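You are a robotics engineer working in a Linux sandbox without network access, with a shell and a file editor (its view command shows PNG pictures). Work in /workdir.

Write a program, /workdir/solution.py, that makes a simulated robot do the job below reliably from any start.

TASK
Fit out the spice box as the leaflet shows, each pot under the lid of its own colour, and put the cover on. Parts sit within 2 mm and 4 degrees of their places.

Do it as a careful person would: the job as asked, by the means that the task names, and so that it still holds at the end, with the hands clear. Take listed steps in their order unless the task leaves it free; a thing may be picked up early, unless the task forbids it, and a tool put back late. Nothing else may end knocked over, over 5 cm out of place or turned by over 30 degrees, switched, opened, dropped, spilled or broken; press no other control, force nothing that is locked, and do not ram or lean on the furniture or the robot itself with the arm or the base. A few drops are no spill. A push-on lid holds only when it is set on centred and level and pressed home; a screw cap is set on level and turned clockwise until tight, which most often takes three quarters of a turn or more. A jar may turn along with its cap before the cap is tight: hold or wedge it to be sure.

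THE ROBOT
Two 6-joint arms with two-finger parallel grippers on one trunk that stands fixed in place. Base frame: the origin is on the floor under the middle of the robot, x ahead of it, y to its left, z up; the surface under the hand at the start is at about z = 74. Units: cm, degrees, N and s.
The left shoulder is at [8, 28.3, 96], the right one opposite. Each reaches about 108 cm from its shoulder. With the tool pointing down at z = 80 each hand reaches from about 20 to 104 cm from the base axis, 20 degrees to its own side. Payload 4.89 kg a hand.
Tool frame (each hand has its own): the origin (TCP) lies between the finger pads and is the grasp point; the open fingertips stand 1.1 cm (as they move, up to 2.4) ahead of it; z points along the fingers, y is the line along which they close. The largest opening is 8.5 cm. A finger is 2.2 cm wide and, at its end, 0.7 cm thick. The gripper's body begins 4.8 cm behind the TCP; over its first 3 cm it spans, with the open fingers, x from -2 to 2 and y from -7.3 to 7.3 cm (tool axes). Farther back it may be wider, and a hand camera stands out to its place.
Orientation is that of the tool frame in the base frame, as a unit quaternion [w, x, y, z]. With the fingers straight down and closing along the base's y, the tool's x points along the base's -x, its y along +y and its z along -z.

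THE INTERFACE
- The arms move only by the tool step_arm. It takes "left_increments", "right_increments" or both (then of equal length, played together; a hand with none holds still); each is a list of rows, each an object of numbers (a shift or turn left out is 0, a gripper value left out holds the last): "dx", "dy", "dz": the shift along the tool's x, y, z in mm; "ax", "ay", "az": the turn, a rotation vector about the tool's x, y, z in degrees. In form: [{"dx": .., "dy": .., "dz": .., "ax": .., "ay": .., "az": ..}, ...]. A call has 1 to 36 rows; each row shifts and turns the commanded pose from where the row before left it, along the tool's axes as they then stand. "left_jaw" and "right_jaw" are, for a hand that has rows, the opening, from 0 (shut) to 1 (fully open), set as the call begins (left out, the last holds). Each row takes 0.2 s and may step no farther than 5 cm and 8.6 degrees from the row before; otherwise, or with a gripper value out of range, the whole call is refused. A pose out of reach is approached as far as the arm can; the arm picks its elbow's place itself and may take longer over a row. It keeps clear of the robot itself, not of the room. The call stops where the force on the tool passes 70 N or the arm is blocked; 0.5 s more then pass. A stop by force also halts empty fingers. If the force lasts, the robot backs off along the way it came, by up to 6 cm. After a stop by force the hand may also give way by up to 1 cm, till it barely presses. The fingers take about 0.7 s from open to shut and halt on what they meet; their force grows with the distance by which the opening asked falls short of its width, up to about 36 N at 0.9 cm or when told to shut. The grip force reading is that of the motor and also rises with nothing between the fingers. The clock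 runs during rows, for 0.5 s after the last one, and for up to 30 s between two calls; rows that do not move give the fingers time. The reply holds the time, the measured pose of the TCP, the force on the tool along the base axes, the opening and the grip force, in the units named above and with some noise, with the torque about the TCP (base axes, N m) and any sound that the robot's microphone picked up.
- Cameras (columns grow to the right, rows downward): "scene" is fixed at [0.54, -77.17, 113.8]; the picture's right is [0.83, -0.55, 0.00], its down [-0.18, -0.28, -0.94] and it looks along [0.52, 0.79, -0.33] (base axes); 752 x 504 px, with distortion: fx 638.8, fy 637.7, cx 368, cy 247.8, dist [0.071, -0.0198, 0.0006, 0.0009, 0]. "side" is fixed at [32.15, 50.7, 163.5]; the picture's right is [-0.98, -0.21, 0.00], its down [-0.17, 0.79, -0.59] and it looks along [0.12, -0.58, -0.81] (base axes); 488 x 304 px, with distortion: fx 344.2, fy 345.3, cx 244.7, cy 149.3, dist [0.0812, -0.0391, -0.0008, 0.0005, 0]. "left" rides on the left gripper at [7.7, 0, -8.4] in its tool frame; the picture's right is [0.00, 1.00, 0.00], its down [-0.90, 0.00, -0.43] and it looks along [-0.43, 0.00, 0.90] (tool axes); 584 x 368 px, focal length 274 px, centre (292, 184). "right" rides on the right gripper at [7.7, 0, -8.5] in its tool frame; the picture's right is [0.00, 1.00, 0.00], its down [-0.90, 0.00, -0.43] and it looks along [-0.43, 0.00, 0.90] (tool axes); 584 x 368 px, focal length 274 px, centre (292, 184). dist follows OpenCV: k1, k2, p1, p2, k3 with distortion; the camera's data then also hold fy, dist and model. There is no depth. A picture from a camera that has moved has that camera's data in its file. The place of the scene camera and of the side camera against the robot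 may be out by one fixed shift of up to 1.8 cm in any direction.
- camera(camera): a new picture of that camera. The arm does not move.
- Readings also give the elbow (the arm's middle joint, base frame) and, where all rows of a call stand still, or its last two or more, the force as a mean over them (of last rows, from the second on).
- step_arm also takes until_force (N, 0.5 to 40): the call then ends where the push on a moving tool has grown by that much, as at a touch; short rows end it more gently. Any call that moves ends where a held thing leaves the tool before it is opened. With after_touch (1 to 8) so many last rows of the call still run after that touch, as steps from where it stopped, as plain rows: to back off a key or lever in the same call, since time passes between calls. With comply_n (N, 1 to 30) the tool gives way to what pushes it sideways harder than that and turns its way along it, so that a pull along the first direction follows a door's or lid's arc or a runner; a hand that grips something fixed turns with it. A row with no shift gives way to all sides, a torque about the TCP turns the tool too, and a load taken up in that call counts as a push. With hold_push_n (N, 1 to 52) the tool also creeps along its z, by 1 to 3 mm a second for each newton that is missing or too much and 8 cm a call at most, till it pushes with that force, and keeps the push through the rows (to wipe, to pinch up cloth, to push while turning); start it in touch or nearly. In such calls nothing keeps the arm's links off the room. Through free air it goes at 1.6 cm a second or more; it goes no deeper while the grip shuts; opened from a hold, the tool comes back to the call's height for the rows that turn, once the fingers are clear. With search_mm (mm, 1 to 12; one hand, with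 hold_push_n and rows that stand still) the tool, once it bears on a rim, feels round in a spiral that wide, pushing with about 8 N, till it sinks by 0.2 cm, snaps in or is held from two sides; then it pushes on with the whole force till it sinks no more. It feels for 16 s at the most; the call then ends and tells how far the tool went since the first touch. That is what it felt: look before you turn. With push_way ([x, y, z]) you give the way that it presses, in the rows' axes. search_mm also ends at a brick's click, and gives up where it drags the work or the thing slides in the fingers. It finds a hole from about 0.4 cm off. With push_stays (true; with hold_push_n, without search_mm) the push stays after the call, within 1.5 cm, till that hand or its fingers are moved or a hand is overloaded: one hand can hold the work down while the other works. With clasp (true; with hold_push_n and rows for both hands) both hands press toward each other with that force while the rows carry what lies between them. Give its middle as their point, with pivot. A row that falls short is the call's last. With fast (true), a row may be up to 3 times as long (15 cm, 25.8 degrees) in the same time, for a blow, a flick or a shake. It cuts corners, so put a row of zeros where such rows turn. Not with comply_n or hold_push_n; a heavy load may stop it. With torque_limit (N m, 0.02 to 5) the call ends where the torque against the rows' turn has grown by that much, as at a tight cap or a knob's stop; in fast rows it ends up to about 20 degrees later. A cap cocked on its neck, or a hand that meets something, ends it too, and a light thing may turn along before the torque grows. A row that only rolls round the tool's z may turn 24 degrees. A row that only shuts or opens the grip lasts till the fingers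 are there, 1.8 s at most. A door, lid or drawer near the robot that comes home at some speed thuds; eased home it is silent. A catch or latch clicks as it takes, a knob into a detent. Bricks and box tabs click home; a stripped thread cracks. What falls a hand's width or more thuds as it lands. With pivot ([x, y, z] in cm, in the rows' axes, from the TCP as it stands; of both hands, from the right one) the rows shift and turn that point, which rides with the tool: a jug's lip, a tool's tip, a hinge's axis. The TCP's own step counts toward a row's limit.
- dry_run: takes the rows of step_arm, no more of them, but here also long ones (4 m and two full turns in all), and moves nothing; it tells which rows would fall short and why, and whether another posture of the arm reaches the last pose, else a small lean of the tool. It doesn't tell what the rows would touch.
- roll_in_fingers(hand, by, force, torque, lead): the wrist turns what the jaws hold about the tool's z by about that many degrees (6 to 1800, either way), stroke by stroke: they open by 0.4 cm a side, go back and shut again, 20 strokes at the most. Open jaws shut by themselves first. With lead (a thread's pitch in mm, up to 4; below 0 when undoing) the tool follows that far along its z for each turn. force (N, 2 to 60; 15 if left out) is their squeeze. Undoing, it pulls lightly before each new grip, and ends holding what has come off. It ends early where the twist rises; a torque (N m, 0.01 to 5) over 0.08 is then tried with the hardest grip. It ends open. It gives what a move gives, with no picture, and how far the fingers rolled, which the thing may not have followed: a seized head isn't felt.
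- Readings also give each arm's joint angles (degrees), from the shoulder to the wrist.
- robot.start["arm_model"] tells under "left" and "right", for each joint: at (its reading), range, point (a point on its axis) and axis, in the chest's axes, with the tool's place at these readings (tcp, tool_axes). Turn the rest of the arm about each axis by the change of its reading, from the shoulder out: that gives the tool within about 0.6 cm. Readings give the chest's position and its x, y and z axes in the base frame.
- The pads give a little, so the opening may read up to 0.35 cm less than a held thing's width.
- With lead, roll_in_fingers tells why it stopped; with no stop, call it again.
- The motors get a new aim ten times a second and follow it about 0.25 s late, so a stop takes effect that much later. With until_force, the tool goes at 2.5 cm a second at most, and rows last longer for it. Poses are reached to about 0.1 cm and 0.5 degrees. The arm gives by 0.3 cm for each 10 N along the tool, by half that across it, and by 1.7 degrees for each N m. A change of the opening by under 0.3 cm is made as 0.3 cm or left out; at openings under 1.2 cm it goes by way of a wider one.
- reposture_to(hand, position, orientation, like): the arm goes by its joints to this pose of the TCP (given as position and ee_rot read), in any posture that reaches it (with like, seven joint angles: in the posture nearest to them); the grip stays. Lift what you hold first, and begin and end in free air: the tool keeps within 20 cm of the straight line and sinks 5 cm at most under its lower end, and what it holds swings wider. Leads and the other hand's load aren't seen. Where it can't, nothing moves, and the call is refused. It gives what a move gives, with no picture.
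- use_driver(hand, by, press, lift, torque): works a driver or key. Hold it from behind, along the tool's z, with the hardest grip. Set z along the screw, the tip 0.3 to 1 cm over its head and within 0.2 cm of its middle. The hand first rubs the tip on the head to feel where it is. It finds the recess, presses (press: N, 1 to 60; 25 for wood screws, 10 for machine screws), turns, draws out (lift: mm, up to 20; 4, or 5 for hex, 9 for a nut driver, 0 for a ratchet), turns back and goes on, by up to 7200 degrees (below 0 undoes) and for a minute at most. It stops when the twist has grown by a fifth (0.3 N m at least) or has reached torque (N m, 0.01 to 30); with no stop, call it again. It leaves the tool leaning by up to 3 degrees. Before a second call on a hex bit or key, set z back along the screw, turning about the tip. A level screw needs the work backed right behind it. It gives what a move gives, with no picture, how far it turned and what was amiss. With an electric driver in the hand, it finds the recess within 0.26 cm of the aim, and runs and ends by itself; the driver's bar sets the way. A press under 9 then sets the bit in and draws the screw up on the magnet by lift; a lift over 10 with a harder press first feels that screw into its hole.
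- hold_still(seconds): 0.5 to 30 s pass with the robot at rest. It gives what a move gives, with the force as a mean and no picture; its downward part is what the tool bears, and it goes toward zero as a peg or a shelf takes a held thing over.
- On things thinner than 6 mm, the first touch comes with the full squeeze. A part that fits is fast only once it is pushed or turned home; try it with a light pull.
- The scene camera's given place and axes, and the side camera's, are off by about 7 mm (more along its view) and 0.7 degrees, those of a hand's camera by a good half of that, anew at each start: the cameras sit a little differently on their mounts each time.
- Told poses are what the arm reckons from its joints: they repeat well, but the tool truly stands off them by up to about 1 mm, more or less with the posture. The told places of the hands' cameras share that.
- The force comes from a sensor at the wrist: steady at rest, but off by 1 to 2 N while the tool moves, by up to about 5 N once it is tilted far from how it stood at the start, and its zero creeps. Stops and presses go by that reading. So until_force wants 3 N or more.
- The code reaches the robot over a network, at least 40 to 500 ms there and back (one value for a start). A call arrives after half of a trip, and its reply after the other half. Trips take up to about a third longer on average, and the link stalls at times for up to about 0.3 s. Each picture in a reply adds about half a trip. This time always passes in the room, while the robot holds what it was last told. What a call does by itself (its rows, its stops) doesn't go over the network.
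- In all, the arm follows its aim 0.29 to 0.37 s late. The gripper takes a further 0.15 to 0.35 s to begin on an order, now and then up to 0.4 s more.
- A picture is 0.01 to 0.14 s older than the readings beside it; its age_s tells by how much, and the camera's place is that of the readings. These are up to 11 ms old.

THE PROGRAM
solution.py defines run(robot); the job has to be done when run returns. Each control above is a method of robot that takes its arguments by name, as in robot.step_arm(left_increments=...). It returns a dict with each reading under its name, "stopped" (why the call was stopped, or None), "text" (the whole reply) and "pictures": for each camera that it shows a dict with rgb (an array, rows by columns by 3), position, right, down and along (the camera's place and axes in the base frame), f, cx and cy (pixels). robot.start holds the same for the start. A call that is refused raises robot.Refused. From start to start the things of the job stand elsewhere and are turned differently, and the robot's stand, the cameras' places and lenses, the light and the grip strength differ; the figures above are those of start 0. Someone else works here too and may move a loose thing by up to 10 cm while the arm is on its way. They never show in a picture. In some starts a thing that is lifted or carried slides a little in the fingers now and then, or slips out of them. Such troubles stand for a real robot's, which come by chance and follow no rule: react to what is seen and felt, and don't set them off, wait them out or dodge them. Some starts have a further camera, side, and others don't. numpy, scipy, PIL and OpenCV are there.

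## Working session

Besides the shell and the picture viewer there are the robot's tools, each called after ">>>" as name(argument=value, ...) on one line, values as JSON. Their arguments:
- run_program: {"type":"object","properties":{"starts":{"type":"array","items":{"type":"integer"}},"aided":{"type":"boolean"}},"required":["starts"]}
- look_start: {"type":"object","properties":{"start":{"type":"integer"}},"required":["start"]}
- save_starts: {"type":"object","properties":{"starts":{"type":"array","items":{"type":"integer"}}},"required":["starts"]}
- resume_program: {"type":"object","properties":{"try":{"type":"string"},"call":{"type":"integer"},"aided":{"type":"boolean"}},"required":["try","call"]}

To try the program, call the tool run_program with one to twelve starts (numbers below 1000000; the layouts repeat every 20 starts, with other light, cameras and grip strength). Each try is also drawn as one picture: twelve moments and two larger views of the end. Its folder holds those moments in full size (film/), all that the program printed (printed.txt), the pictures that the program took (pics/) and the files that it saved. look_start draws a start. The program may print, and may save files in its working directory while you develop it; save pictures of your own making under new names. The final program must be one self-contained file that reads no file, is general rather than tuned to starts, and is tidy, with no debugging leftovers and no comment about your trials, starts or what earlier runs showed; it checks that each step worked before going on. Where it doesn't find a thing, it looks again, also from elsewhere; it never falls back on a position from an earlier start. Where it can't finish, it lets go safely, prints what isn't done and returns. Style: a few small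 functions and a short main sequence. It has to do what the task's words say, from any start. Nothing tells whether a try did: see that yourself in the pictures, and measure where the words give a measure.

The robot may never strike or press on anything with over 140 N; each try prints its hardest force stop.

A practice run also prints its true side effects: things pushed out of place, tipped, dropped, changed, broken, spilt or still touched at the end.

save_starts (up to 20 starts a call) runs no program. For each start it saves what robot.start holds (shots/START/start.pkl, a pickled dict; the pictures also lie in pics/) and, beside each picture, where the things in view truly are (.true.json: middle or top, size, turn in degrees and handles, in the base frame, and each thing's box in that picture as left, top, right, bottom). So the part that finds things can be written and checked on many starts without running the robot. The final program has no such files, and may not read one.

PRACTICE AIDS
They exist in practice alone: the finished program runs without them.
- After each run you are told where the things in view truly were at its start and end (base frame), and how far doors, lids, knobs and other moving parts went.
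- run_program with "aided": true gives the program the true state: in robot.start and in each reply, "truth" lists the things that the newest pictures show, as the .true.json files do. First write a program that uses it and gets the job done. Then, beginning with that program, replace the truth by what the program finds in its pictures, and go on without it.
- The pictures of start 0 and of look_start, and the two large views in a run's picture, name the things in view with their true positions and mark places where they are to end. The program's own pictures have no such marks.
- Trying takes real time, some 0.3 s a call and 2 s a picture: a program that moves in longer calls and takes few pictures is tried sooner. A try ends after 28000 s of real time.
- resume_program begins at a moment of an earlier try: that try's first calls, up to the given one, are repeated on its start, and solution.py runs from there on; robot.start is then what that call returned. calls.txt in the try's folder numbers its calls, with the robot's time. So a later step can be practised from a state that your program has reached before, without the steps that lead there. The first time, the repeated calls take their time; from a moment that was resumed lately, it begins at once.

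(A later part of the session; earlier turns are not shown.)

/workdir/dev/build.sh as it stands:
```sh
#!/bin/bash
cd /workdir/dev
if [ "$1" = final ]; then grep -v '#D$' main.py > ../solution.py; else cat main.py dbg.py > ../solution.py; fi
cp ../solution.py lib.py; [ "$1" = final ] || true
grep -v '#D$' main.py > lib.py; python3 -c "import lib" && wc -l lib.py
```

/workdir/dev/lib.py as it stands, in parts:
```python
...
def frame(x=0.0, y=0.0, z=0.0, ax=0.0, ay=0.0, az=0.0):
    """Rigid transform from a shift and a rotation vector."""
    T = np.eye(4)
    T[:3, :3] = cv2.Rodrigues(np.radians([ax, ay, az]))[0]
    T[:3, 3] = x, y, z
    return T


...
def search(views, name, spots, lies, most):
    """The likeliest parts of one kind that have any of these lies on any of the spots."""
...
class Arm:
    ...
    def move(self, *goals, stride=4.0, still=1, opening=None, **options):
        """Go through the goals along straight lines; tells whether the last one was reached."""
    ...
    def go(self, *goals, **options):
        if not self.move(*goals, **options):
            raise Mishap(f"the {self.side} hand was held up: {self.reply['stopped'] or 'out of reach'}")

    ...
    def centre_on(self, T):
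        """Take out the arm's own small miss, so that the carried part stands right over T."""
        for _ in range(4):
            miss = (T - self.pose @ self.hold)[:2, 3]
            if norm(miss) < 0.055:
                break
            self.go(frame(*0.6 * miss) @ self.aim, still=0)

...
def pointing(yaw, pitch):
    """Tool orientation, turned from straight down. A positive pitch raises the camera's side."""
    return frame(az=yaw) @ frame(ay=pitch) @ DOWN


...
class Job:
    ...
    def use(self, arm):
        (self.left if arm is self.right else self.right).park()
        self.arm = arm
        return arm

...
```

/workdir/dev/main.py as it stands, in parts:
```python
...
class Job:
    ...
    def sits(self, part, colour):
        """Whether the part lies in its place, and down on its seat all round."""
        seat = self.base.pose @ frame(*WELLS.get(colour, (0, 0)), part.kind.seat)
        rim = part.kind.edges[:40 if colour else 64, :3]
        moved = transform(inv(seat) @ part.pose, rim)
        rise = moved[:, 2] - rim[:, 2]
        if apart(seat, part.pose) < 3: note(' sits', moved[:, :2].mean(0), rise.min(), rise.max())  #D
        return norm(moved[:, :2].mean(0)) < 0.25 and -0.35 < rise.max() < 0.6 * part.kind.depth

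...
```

```bash
cd /workdir; ls runs | tail -8; ls runs/020* | head -30; cat summ.py; d=$(ls -d runs/020*/* | head -1); echo $d; ls $d
```

```text
020_start45
020_start46
020_start47
020_start48
020_start49
020_start51
020_start53
020_start56
runs/020_start42:
calls.txt
film
film.png
log.pkl
notes.txt
pics
printed.txt
solution.py

runs/020_start44:
calls.txt
film
film.png
log.pkl
notes.txt
pics
printed.txt
solution.py

runs/020_start45:
calls.txt
film
film.png
log.pkl
notes.txt
pics
printed.txt
solution.py

import json,glob,pickle
for s in range(7,20):
    th={}
    for f in glob.glob(f'shots/{s}/pics/*.true.json'):
        for t in json.load(open(f))['things']: th[t['name']]=t
    d=pickle.load(open(f'shots/{s}/start.pkl','rb'))
    print('==',s,d['left_position'],d['right_position'],list(d['pictures']))
    out=[]
    for n in sorted(th):
        t=th[n]
        if 'size' not in t: print(t); continue
        if any(k in n for k in('paperw','case')): continue
        out.append(f"{n.replace('spice ','').replace('box ','')} {t['centre']} y{t['yaw']:.0f}"+(f" TILT{t['tilt']}" if t['tilt'] else ''))
    print('; '.join(out))
runs/020_start42/calls.txt
runs/020_start42/calls.txt
```

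```bash
cd /workdir; cat runs/020_start45/printed.txt | cut -c1-600; grep -n -E "STEP|sits|down|centred|hold|base" runs/020_start45/notes.txt | cut -c1-170
```

```text
The spice box is fitted out and covered.
15:  93.9 p025 STEP plate None
20: 145.6 p029  hold [0.01 -0.15 -0.03 0.11 0.27 -0.07] 0.79 1.40
21: 145.6 p029  base [-0.04 0.03 -0.00 0.00 0.00 -0.03] 1.00
22: 151.0 p029   centred 1 [0.01 0.03]
23: 155.3 p029   down (0, 0) [0.04 0.02 0.14 -0.13 0.00 -0.13] stopped in row 18 (left hand): the force on the tool changed by as muc
24: 159.7 p029 STEP plate None
26: 167.0 p031  sits [ 0.08 -0.  ] 0.03 0.08
27: 167.0 p031 STEP pot red
32: 190.6 p035  hold [0.14 -0.10 0.05 0.04 -5.30 2.51] 0.76 4.32
33: 190.6 p035  base [0.01 -0.01 -0.00 -0.00 0.00 0.01] 1.00
34: 196.9 p035   centred 2 [0.01 0.02]
35: 199.4 p035   down (0, 0) [0.06 -0.01 1.32 0.24 -0.41 -0.17] stopped in row 9 (left hand): the force on the tool changed by as much
36: 201.2 p036  hold [-0.01 -0.01 -0.12 0.30 6.84 2.41] 0.96 4.32
37: 201.2 p036  base [0.01 -0.01 -0.00 0.00 0.00 -0.09] 1.00
38: 207.4 p036   centred 2 [-0.01  0.02]
39: 212.6 p036   down (0, 0) [0.03 0.03 0.07 -0.44 0.31 0.05] stopped in row 23 (left hand): the force on the tool changed by as muc
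40: 216.7 p036 STEP pot red
42: 225.4 p038  sits [0.03 0.14] -0.06 0.09
43: 225.4 p038 STEP pot green
48: 250.5 p042  hold [-0.00 -0.01 -0.04 -0.04 -4.74 -0.01] 0.73 4.40
49: 250.5 p042  base [0.05 0.00 -0.00 0.00 0.00 0.00] 1.00
50: 256.8 p042   centred 2 [ 0.   -0.01]
51: 261.5 p042   down (0, 0) [0.02 0.05 0.18 0.33 0.05 0.29] stopped in row 20 (left hand): the force on the tool changed by as muc
52: 265.8 p042 STEP pot green
54: 272.0 p044  sits [-0.02  0.04] -0.03 -0.00
55: 272.0 p044 STEP pot blue
60: 295.5 p048  hold [0.12 -0.06 -0.02 0.20 -5.42 -3.74] 0.69 4.40
61: 295.5 p048  base [-0.05 -0.00 -0.00 0.00 0.00 0.08] 1.00
62: 300.4 p048   centred 0 [-0.01  0.02]
63: 302.9 p048   down (0, 0) [0.09 -0.03 1.27 0.12 0.20 -0.20] stopped in row 9 (left hand): the force on the tool changed by as much
64: 305.1 p049  hold [0.00 -0.02 -0.01 0.73 5.24 -1.54] 0.83 4.40
65: 305.1 p049  base [-0.02 -0.00 -0.00 0.00 0.00 -0.07] 1.00
66: 312.0 p049   centred 2 [ 0.04 -0.03]
67: 317.2 p049   down (0, 0) [-0.02 0.02 0.10 -0.07 -0.08 0.14] stopped in row 22 (left hand): the force on the tool changed by as muc
68: 321.4 p049 STEP pot blue
70: 330.1 p051  sits [0.01 0.05] 0.01 0.05
71: 330.1 p051 STEP pot white
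76: 353.6 p055  hold [-0.00 -0.07 -0.12 0.03 -0.16 -0.01] 0.80 4.28
77: 353.6 p055  base [0.07 0.01 -0.00 0.00 0.00 0.01] 1.00
78: 360.5 p055   centred 2 [0.03 0.04]
79: 362.6 p055   down (0, 0) [-0.04 -0.02 1.54 -0.02 0.11 0.08] stopped in row 7 (left hand): the force on the tool changed by as much
80: 364.8 p056  hold [0.01 0.00 -0.01 -0.04 0.14 0.26] 0.77 4.28
81: 364.8 p056  base [-0.02 0.02 -0.00 0.00 0.00 0.03] 1.00
82: 369.8 p056   centred 0 [-0.02  0.01]
83: 374.4 p056   down (0, 0) [-0.04 -0.00 0.10 0.02 0.25 -0.10] stopped in row 20 (left hand): the force on the tool changed by as muc
84: 378.4 p056 STEP pot white
86: 384.8 p058  sits [ 0.06 -0.08] -0.04 0.02
87: 384.8 p058 STEP lid red
92: 408.6 p062  hold [0.02 -0.10 -0.20 0.43 2.48 5.18] 0.68 1.36
93: 408.6 p062  base [-0.01 -0.01 -0.00 -0.00 -0.00 -0.06] 1.00
94: 416.8 p062   centred 3 [0.07 0.01]
95: 420.0 p062   down (0, 0) [0.11 -0.01 0.06 -0.06 -0.17 0.06] stopped in row 13 (left hand): the force on the tool changed by as muc
96: 423.9 p062 STEP lid red
98: 430.8 p064  sits [0.16 0.  ] -0.08 -0.06
99: 430.8 p064 STEP lid green
104: 457.8 p068  hold [0.00 -0.08 0.00 0.01 -0.07 0.13] 0.68 1.40
105: 457.8 p068  base [-0.00 0.04 -0.00 0.00 0.00 0.07] 1.00
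106: 462.8 p068   centred 1 [ 0.04 -0.04]
107: 466.3 p068   down (0, 0) [-0.01 0.04 -0.08 0.16 0.07 -0.01] stopped in row 14 (right hand): the force on the tool changed by as mu
108: 470.2 p068 STEP lid green
110: 477.1 p070  sits [-0.04 -0.08] -0.08 -0.00
111: 477.1 p070 STEP lid blue
116: 500.8 p074  hold [-0.00 -0.08 -0.03 0.02 -0.29 0.10] 0.77 1.40
117: 500.8 p074  base [-0.00 0.01 -0.00 -0.00 0.00 -0.02] 1.00
118: 506.4 p074   centred 1 [ 0.02 -0.03]
119: 509.6 p074   down (0, 0) [-0.03 0.03 -0.01 0.14 0.22 0.13] stopped in row 13 (right hand): the force on the tool changed by as mu
120: 513.4 p074 STEP lid blue
122: 520.4 p076  sits [-0.03 -0.  ] -0.06 -0.02
123: 520.4 p076 STEP lid white
128: 547.4 p080  hold [-0.00 -0.06 -0.02 0.01 0.21 0.03] 0.70 1.40
129: 547.4 p080  base [0.01 -0.03 -0.00 0.00 -0.00 0.01] 1.00
130: 554.0 p080   centred 2 [0.03 0.03]
131: 557.3 p080   down (0, 0) [0.01 -0.05 -0.03 -0.12 0.20 -0.42] stopped in row 13 (left hand): the force on the tool changed by as muc
132: 561.1 p080 STEP lid white
134: 568.0 p082  sits [ 0.03 -0.  ] -0.07 0.15
135: 568.0 p082 STEP cover None
137: 576.7 p084  sits [0.17 0.02] -0.12 -0.09
139: 576.7 p084  sits [-0.06 -0.07] -0.10 -0.08
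141: 576.7 p084  sits [-0.07  0.09] -0.06 -0.02
143: 576.7 p084  sits [-0.01 -0.  ] -0.04 0.02
148: 603.8 p088  hold [0.03 -0.13 0.02 -0.01 0.15 0.29] 0.93 2.20
149: 603.8 p088  base [-0.01 -0.02 0.00 -0.00 0.00 0.02] 1.00
150: 609.1 p088   centred 1 [-0.04 -0.02]
151: 612.6 p088   down (0, 0) [0.07 0.06 -0.03 0.12 -0.11 -0.21] stopped in row 14 (right hand): the force on the tool changed by as mu
152: 616.2 p088 STEP cover None
154: 623.6 p090  sits [0.06 0.03] -0.08 -0.04
```

```bash
cd /workdir; cat > dev/acc.py <<'E'
import glob,re,sys,numpy as np
rows={}
for f in sorted(glob.glob('runs/%s/notes.txt'%sys.argv[1])):
    step=None;last=None
    for l in open(f):
        m=re.search(r'STEP (\w+) (\w+)',l)
        if m:
            if m.groups()!=step: last=None
            step=m.groups(); continue
        if 'centred' in l: cen=l.split('centred')[1].strip()
        if '  down' in l: last=np.array(re.search(r'\[(.*?)\]',l).group(1).split(),float)
        if ' sits' in l and last is not None:
            xy=np.array(re.search(r'\[(.*?)\]',l).group(1).split(),float)
            rows.setdefault(step[0],[]).append((np.hypot(*last[:2]),np.hypot(*xy),f[5:16],step[1],cen)); last=None
for k,v in rows.items():
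    a=np.array([r[:2] for r in v])
    print(k,len(v),'down',np.percentile(a[:,0],[50,90,100]).round(2),'sits',np.percentile(a[:,1],[50,90,100]).round(2),'corr',np.corrcoef(a.T)[0,1].round(2))
    for r in sorted(v,key=lambda r:-r[1])[:6]: print('    ',np.round(r[:2],2),*r[2:])
E
python3 dev/acc.py '0[12][0-9]_*'; python3 dev/acc.py '020_*'
```

```text
plate 32 down [0.04 0.07 0.09] sits [0.04 0.07 0.09] corr 0.21
     [0.09 0.09] 016_start41 None 0 [-0.04 -0.03]
     [0.04 0.08] 020_start45 None 1 [0.01 0.03]
     [0.05 0.08] 015_start35 None 1 [ 0.03 -0.04]
     [0.03 0.07] 020_start56 None 3 [-0.06 -0.01]
     [0.04 0.07] 016_start31 None 2 [-0.01  0.  ]
     [0.07 0.07] 016_start40 None 1 [-0.01 -0.03]
pot 123 down [0.05 0.08 0.16] sits [0.06 0.12 0.17] corr 0.24
     [0.07 0.17] 020_start56 green 0 [-0.02 -0.03]
     [0.08 0.16] 014_start32 white 0 [ 0.02 -0.04]
     [0.02 0.15] 016_start40 red 0 [-0.01  0.  ]
     [0.03 0.15] 016_start35 blue 2 [0.04 0.01]
     [0.04 0.14] 020_start45 red 2 [-0.01  0.02]
     [0.07 0.14] 020_start47 white 0 [0.02 0.01]
lid 115 down [0.05 0.09 0.14] sits [0.06 0.12 0.86] corr 0.31
     [0.09 0.86] 015_start31 green 3 [0.06 0.04]
     [0.05 0.18] 015_start31 green 1 [-0.05 -0.  ]
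     [0.11 0.16] 020_start45 red 3 [0.07 0.01]
     [0.09 0.16] 016_start35 blue 3 [-0.03 -0.09]
     [0.14 0.15] 014_start39 blue 3 [0.03 0.04]
     [0.04 0.14] 020_start46 white 0 [-0.01  0.  ]
cover 25 down [0.04 0.07 0.09] sits [0.04 0.07 0.09] corr 0.16
     [0.06 0.09] 020_start42 None 3 [-0.02  0.01]
     [0.04 0.07] 014_start35 None 0 [-0.02 -0.02]
     [0.09 0.07] 020_start45 None 1 [-0.04 -0.02]
     [0.04 0.06] 020_start44 None 1 [ 0.   -0.05]
     [0.02 0.06] 014_start30 None 2 [-0.05  0.01]
     [0.03 0.06] 020_start53 None 3 [-0.02  0.02]
plate 10 down [0.04 0.05 0.07] sits [0.03 0.07 0.08] corr -0.02
     [0.04 0.08] 020_start45 None 1 [0.01 0.03]
     [0.03 0.07] 020_start56 None 3 [-0.06 -0.01]
     [0.02 0.05] 020_start42 None 0 [ 0.05 -0.02]
     [0.04 0.04] 020_start48 None 2 [ 0.04 -0.03]
     [0.04 0.03] 020_start44 None 2 [0.   0.04]
     [0.03 0.02] 020_start46 None 2 [ 0.03 -0.  ]
pot 40 down [0.06 0.09 0.12] sits [0.07 0.12 0.17] corr 0.21
     [0.07 0.17] 020_start56 green 0 [-0.02 -0.03]
     [0.04 0.14] 020_start45 red 2 [-0.01  0.02]
     [0.07 0.14] 020_start47 white 0 [0.02 0.01]
     [0.04 0.12] 020_start47 red 3 [-0.06  0.01]
     [0.04 0.12] 020_start44 blue 0 [0.03 0.  ]
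     [0.06 0.12] 020_start44 red 1 [-0.03 -0.  ]
lid 40 down [0.05 0.08 0.11] sits [0.06 0.12 0.16] corr 0.52
     [0.11 0.16] 020_start45 red 3 [0.07 0.01]
     [0.04 0.14] 020_start46 white 0 [-0.01  0.  ]
     [0.09 0.14] 020_start53 blue 0 [-0.04 -0.02]
     [0.06 0.12] 020_start56 green 3 [ 0.08 -0.01]
     [0.08 0.12] 020_start49 blue 2 [0.02 0.01]
     [0.01 0.12] 020_start53 white 1 [0.   0.03]
cover 10 down [0.05 0.09 0.09] sits [0.05 0.07 0.09] corr 0.32
     [0.06 0.09] 020_start42 None 3 [-0.02  0.01]
     [0.09 0.07] 020_start45 None 1 [-0.04 -0.02]
     [0.04 0.06] 020_start44 None 1 [ 0.   -0.05]
     [0.03 0.06] 020_start53 None 3 [-0.02  0.02]
     [0.09 0.05] 020_start48 None 0 [-0.03 -0.01]
     [0.07 0.05] 020_start51 None 0 [0.02 0.05]
```

```bash
cd /workdir; head -c 1500 runs/020_start45/calls.txt; echo; cat > dev/exp4.txt <<'E'

def run(robot):
    job = Job(robot)
    rng = np.random.default_rng(1)
    out = {}
    for arm in job.arms:
        job.use(arm)
        arm.hold = np.eye(4)
        for i in range(10):
            seat = frame(rng.uniform(48, 70), rng.uniform(-10, 10), 88) @ pointing(rng.choice([0, 0, 45, -45]), 0)
            side = frame(*rng.uniform(-4, 4, 2), 4)
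            for scheme in ('old', 'steps0.7', 'steps1'):
                arm.go(side @ seat, stride=3)
                arm.go(frame(z=4) @ seat, frame(z=2.1) @ seat, stride=2)
                tr = []
                miss = lambda: (seat - arm.pose)[:2, 3]
                if scheme == 'old':
                    arm.move(frame(z=-1.2) @ arm.aim, stride=0.25, until_force=5); tr.append(miss())
                    arm.centre_on(seat); tr.append(miss())
                    arm.move(frame(z=-0.9) @ arm.aim, stride=0.1, until_force=5); tr.append(miss())
                else:
                    g = float(scheme[5:])
                    for k, dz in enumerate((0.4, 0.4, 0.4, 0.5, 0.4)):
                        arm.move(frame(*g * miss() * (k > 0), -dz) @ arm.aim, stride=0.1, until_force=5); tr.append(miss())
                print(arm.side, i, scheme, np.round(tr, 2).tolist())
                out.setdefault(scheme, []).append([norm(t) for t in tr])
    for k, v in out.items(): print(k, np.mean(v, 0).round(3), np.max(v, 0).round(3))
E
cd dev; cat lib.py exp4.txt > ../solution.py
```

```text
1 3.2 s step_arm
2 5.4 s step_arm
3 5.6 s camera
4 8.4 s step_arm
5 8.6 s camera
6 10.7 s step_arm
7 10.8 s camera
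8 13.2 s step_arm
9 13.3 s camera
10 15.9 s step_arm
11 16.1 s camera
12 18.2 s step_arm
13 18.3 s camera
14 23.5 s step_arm
15 23.6 s camera
16 27.4 s step_arm
17 30.8 s step_arm
18 31.0 s camera
19 34.4 s step_arm
20 34.6 s camera
21 36.5 s step_arm
22 36.7 s camera
23 39.0 s step_arm
24 39.2 s camera
25 41.8 s step_arm
26 41.9 s camera
27 44.0 s step_arm
28 44.2 s camera
29 49.4 s step_arm
30 49.5 s camera
31 54.3 s step_arm
32 57.1 s step_arm
33 57.3 s camera
34 59.4 s step_arm
35 59.6 s camera
36 61.9 s step_arm
37 62.1 s camera
38 64.2 s step_arm
39 64.5 s camera
40 67.4 s step_arm
41 67.6 s camera
42 72.1 s step_arm
43 72.2 s camera
44 75.2 s step_arm
45 79.0 s step_arm
46 79.2 s camera
47 81.3 s step_arm
48 81.5 s camera
49 83.8 s step_arm
50 83.9 s camera
51 86.1 s step_arm
52 86.2 s camera
53 89.2 s step_arm
54 89.4 s camera
55 93.9 s step_arm
56 94.1 s camera
57 126.3 s step_arm
58 126.5 s camera
59 131.0 s step_arm
60 131.2 s camera
61 131.7 s dry_run
62 134.7 s step_arm
63 134.9 s camera
64 138.0 s step_arm
65 140.6 s step_arm
66 142.8 s step_arm
67 145.6 s step_arm
68 145.8 s camera
69 147.9 s step_arm
70 150.0 s step_arm
71 151.0 s step_arm
72 155.3 s step_arm
73 157.9 s step_arm
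74 159.7 s step_arm
75 162.8 s step_arm
76 162.9 s camera
77 167.0 s step_arm
78 167.2 s camera
79 171.7 s step_arm
80 171.9 s camera
81 176.4 s step_arm
82 176.6 s camera
```

>>> run_program(starts=[45])

```text
start 45: the program ran to its end; ended at 749 s after 397 calls; force stops 0; side effects: none; picture: runs/021_start45/film.png
truly, at the start (base frame, cm): well plate middle [55.9, 17.0, 76.5], turned -105.0 degrees; red spice pot middle [42.4, 10.3, 77.0], turned -34.0 degrees; red pot lid middle [31.5, -3.6, 76.0], turned -30.0 degrees; green spice pot middle [43.8, 28.8, 76.6], turned -3.0 degrees; green pot lid middle [36.7, -20.3, 76.0], turned -62.0 degrees; blue spice pot middle [59.8, -2.5, 77.0], turned 27.0 degrees; blue pot lid middle [43.8, -34.7, 76.0], turned -119.0 degrees; white spice pot middle [50.7, 5.1, 77.0], turned -116.0 degrees; white pot lid middle [35.1, 25.1, 76.0], turned -142.0 degrees; spice box cover middle [58.8, -30.5, 78.4], turned -112.0 degrees; spice box base middle [48.5, -10.0, 76.4], turned -90.0 degrees; blue felt board middle [46.5, -10.0, 74.4], turned -90.0 degrees; spice box leaflet middle [81.9, -7.1, 87.3], turned -86.0 degrees
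truly, at the end (base frame, cm): well plate middle [55.9, 17.0, 76.5], turned -105.0 degrees; red spice pot middle [42.4, 10.3, 77.0], turned -34.0 degrees; red pot lid middle [31.5, -3.6, 76.0], turned -30.0 degrees; green spice pot middle [43.8, 28.8, 76.6], turned -3.0 degrees; green pot lid middle [36.7, -20.3, 76.0], turned -62.0 degrees; blue spice pot middle [59.8, -2.5, 77.0], turned 27.0 degrees; blue pot lid middle [43.8, -34.7, 76.0], turned -119.0 degrees; white spice pot middle [50.7, 5.1, 77.0], turned -116.0 degrees; white pot lid middle [35.1, 25.1, 76.0], turned -142.0 degrees; spice box cover middle [58.8, -30.5, 78.4], turned -112.0 degrees; spice box leaflet middle [81.9, -7.1, 87.3], turned -86.0 degrees; spice box base middle [48.5, -10.0, 76.4], turned -90.0 degrees; blue felt board middle [46.5, -10.0, 74.4], turned -90.0 degrees
truly, parts that move: brown mailer right inner wall turns from 90 (shut) to 0 (open) degrees: 0 at the start, 0 to 0 on the way, 0 at the end; brown mailer right wall top turns from 90 (shut) to 0 (open) degrees: 0 at the start, 0 to 0 on the way, 0 at the end; brown mailer right outer wall turns from 90 (shut) to 0 (open) degrees: -0 at the start, -0 to -0 on the way, -0 at the end
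.01, -0.0], [-0.06, 0.04]]
left 0 steps0.7 [[-0.06, 0.06], [-0.02, 0.04], [0.07, 0.01], [-0.11, -0.03], [-0.01, -0.07]]
left 0 steps1 [[-0.08, 0.01], [-0.04, -0.0], [0.07, 0.06], [-0.0, -0.01], [-0.0, -0.01]]
left 1 old [[-0.07, 0.05], [0.03, -0.01], [-0.01, 0.0]]
left 1 steps0.7 [[-0.05, -0.01], [0.01, 0.09], [-0.03, -0.02], [-0.06, 0.0], [0.02, -0.06]]
left 1 steps1 [[-0.01, 0.02], [-0.02, 0.0], [-0.01, 0.01], [-0.03, 0.02], [-0.05, 0.02]]
left 2 old [[-0.08, 0.05], [0.05, 0.0], [0.02, 0.04]]
left 2 steps0.7 [[-0.05, 0.01], [-0.1, 0.03], [-0.0, 0.0], [-0.0, 0.0], [0.01, 0.03]]
left 2 steps1 [[-0.13, 0.04], [0.07, -0.02], [-0.02, 0.03], [0.03, -0.08], [-0.02, 0.08]]
left 3 old [[-0.08, 0.0], [0.0, -0.03], [-0.01, -0.01]]
left 3 steps0.7 [[-0.06, 0.05], [-0.02, -0.04], [0.0, 0.02], [0.02, 0.04], [-0.04, -0.04]]
left 3 steps1 [[-0.06, 0.02], [0.03, -0.04], [0.01, 0.08], [-0.04, -0.03], [-0.04, 0.0]]
left 4 old [[-0.04, 0.11], [-0.0, -0.03], [-0.04, 0.0]]
left 4 steps0.7 [[-0.04, 0.06], [-0.03, 0.06], [0.07, 0.01], [0.03, -0.1], [-0.02, 0.05]]
left 4 steps1 [[0.03, 0.06], [-0.0, -0.06], [-0.06, 0.08], [0.07, 0.05], [-0.0, -0.03]]
left 5 old [[0.0, 0.1], [0.04, 0.02], [0.05, 0.02]]
left 5 steps0.7 [[0.06, 0.05], [0.0, -0.04], [-0.05, 0.08], [0.03, -0.02], [0.02, -0.02]]
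left 5 steps1 [[0.05, 0.06], [0.0, -0.04], [0.04, 0.06], [-0.02, -0.03], [-0.04, 0.0]]
left 6 old [[0.04, 0.09], [-0.02, 0.01], [-0.01, 0.03]]
left 6 steps0.7 [[0.01, 0.13], [0.03, -0.01], [0.01, 0.0], [0.03, -0.01], [0.03, 0.01]]
left 6 steps1 [[0.06, -0.09], [-0.01, 0.02], [0.0, 0.02], [0.01, 0.04], [-0.02, -0.05]]
left 7 old [[0.08, -0.03], [-0.0, 0.01], [0.01, 0.02]]
left 7 steps0.7 [[0.12, -0.06], [0.03, -0.02], [-0.08, 0.02], [0.04, -0.02], [-0.02, 0.1]]
left 7 steps1 [[0.09, -0.05], [-0.05, 0.02], [0.02, -0.05], [-0.09, -0.0], [0.03, 0.04]]
left 8 old [[-0.01, 0.02], [-0.01, 0.02], [-0.03, 0.02]]
left 8 steps0.7 [[0.01, -0.05], [-0.08, 0.0], [0.06, 0.04], [0.0, -0.07], [0.05, 0.05]]
left 8 steps1 [[0.04, -0.03], [-0.04, 0.01], [0.04, -0.02], [-0.05, 0.03], [0.0, -0.01]]
left 9 old [[-0.01, -0.07], [0.04, 0.02], [-0.03, 0.08]]
left 9 steps0.7 [[-0.04, -0.12], [-0.01, -0.01], [0.01, 0.0], [0.01, 0.01], [0.01, 0.0]]
left 9 steps1 [[-0.03, -0.07], [0.04, 0.0], [-0.02, -0.08], [0.04, 0.04], [-0.02, -0.04]]
old [0.09  0.034 0.038] [0.166 0.079 0.086]
steps0.7 [0.085 0.051 0.046 0.042 0.049] [0.147 0.106 0.097 0.116 0.103]
steps1 [0.081 0.054 0.056 0.052 0.045] [0.137 0.126 0.102 0.093 0.084]
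```

```bash
cd /workdir/dev; sed -i 's/return norm(moved\[:, :2\].mean(0)) < 0.25 and/return norm(moved[:, :2].mean(0)) < 0.2 and/' main.py; grep -n "mean(0)) < 0.2" main.py; ./build.sh
```

```text
664:        return norm(moved[:, :2].mean(0)) < 0.2 and -0.35 < rise.max() < 0.6 * part.kind.depth
821 lib.py
```

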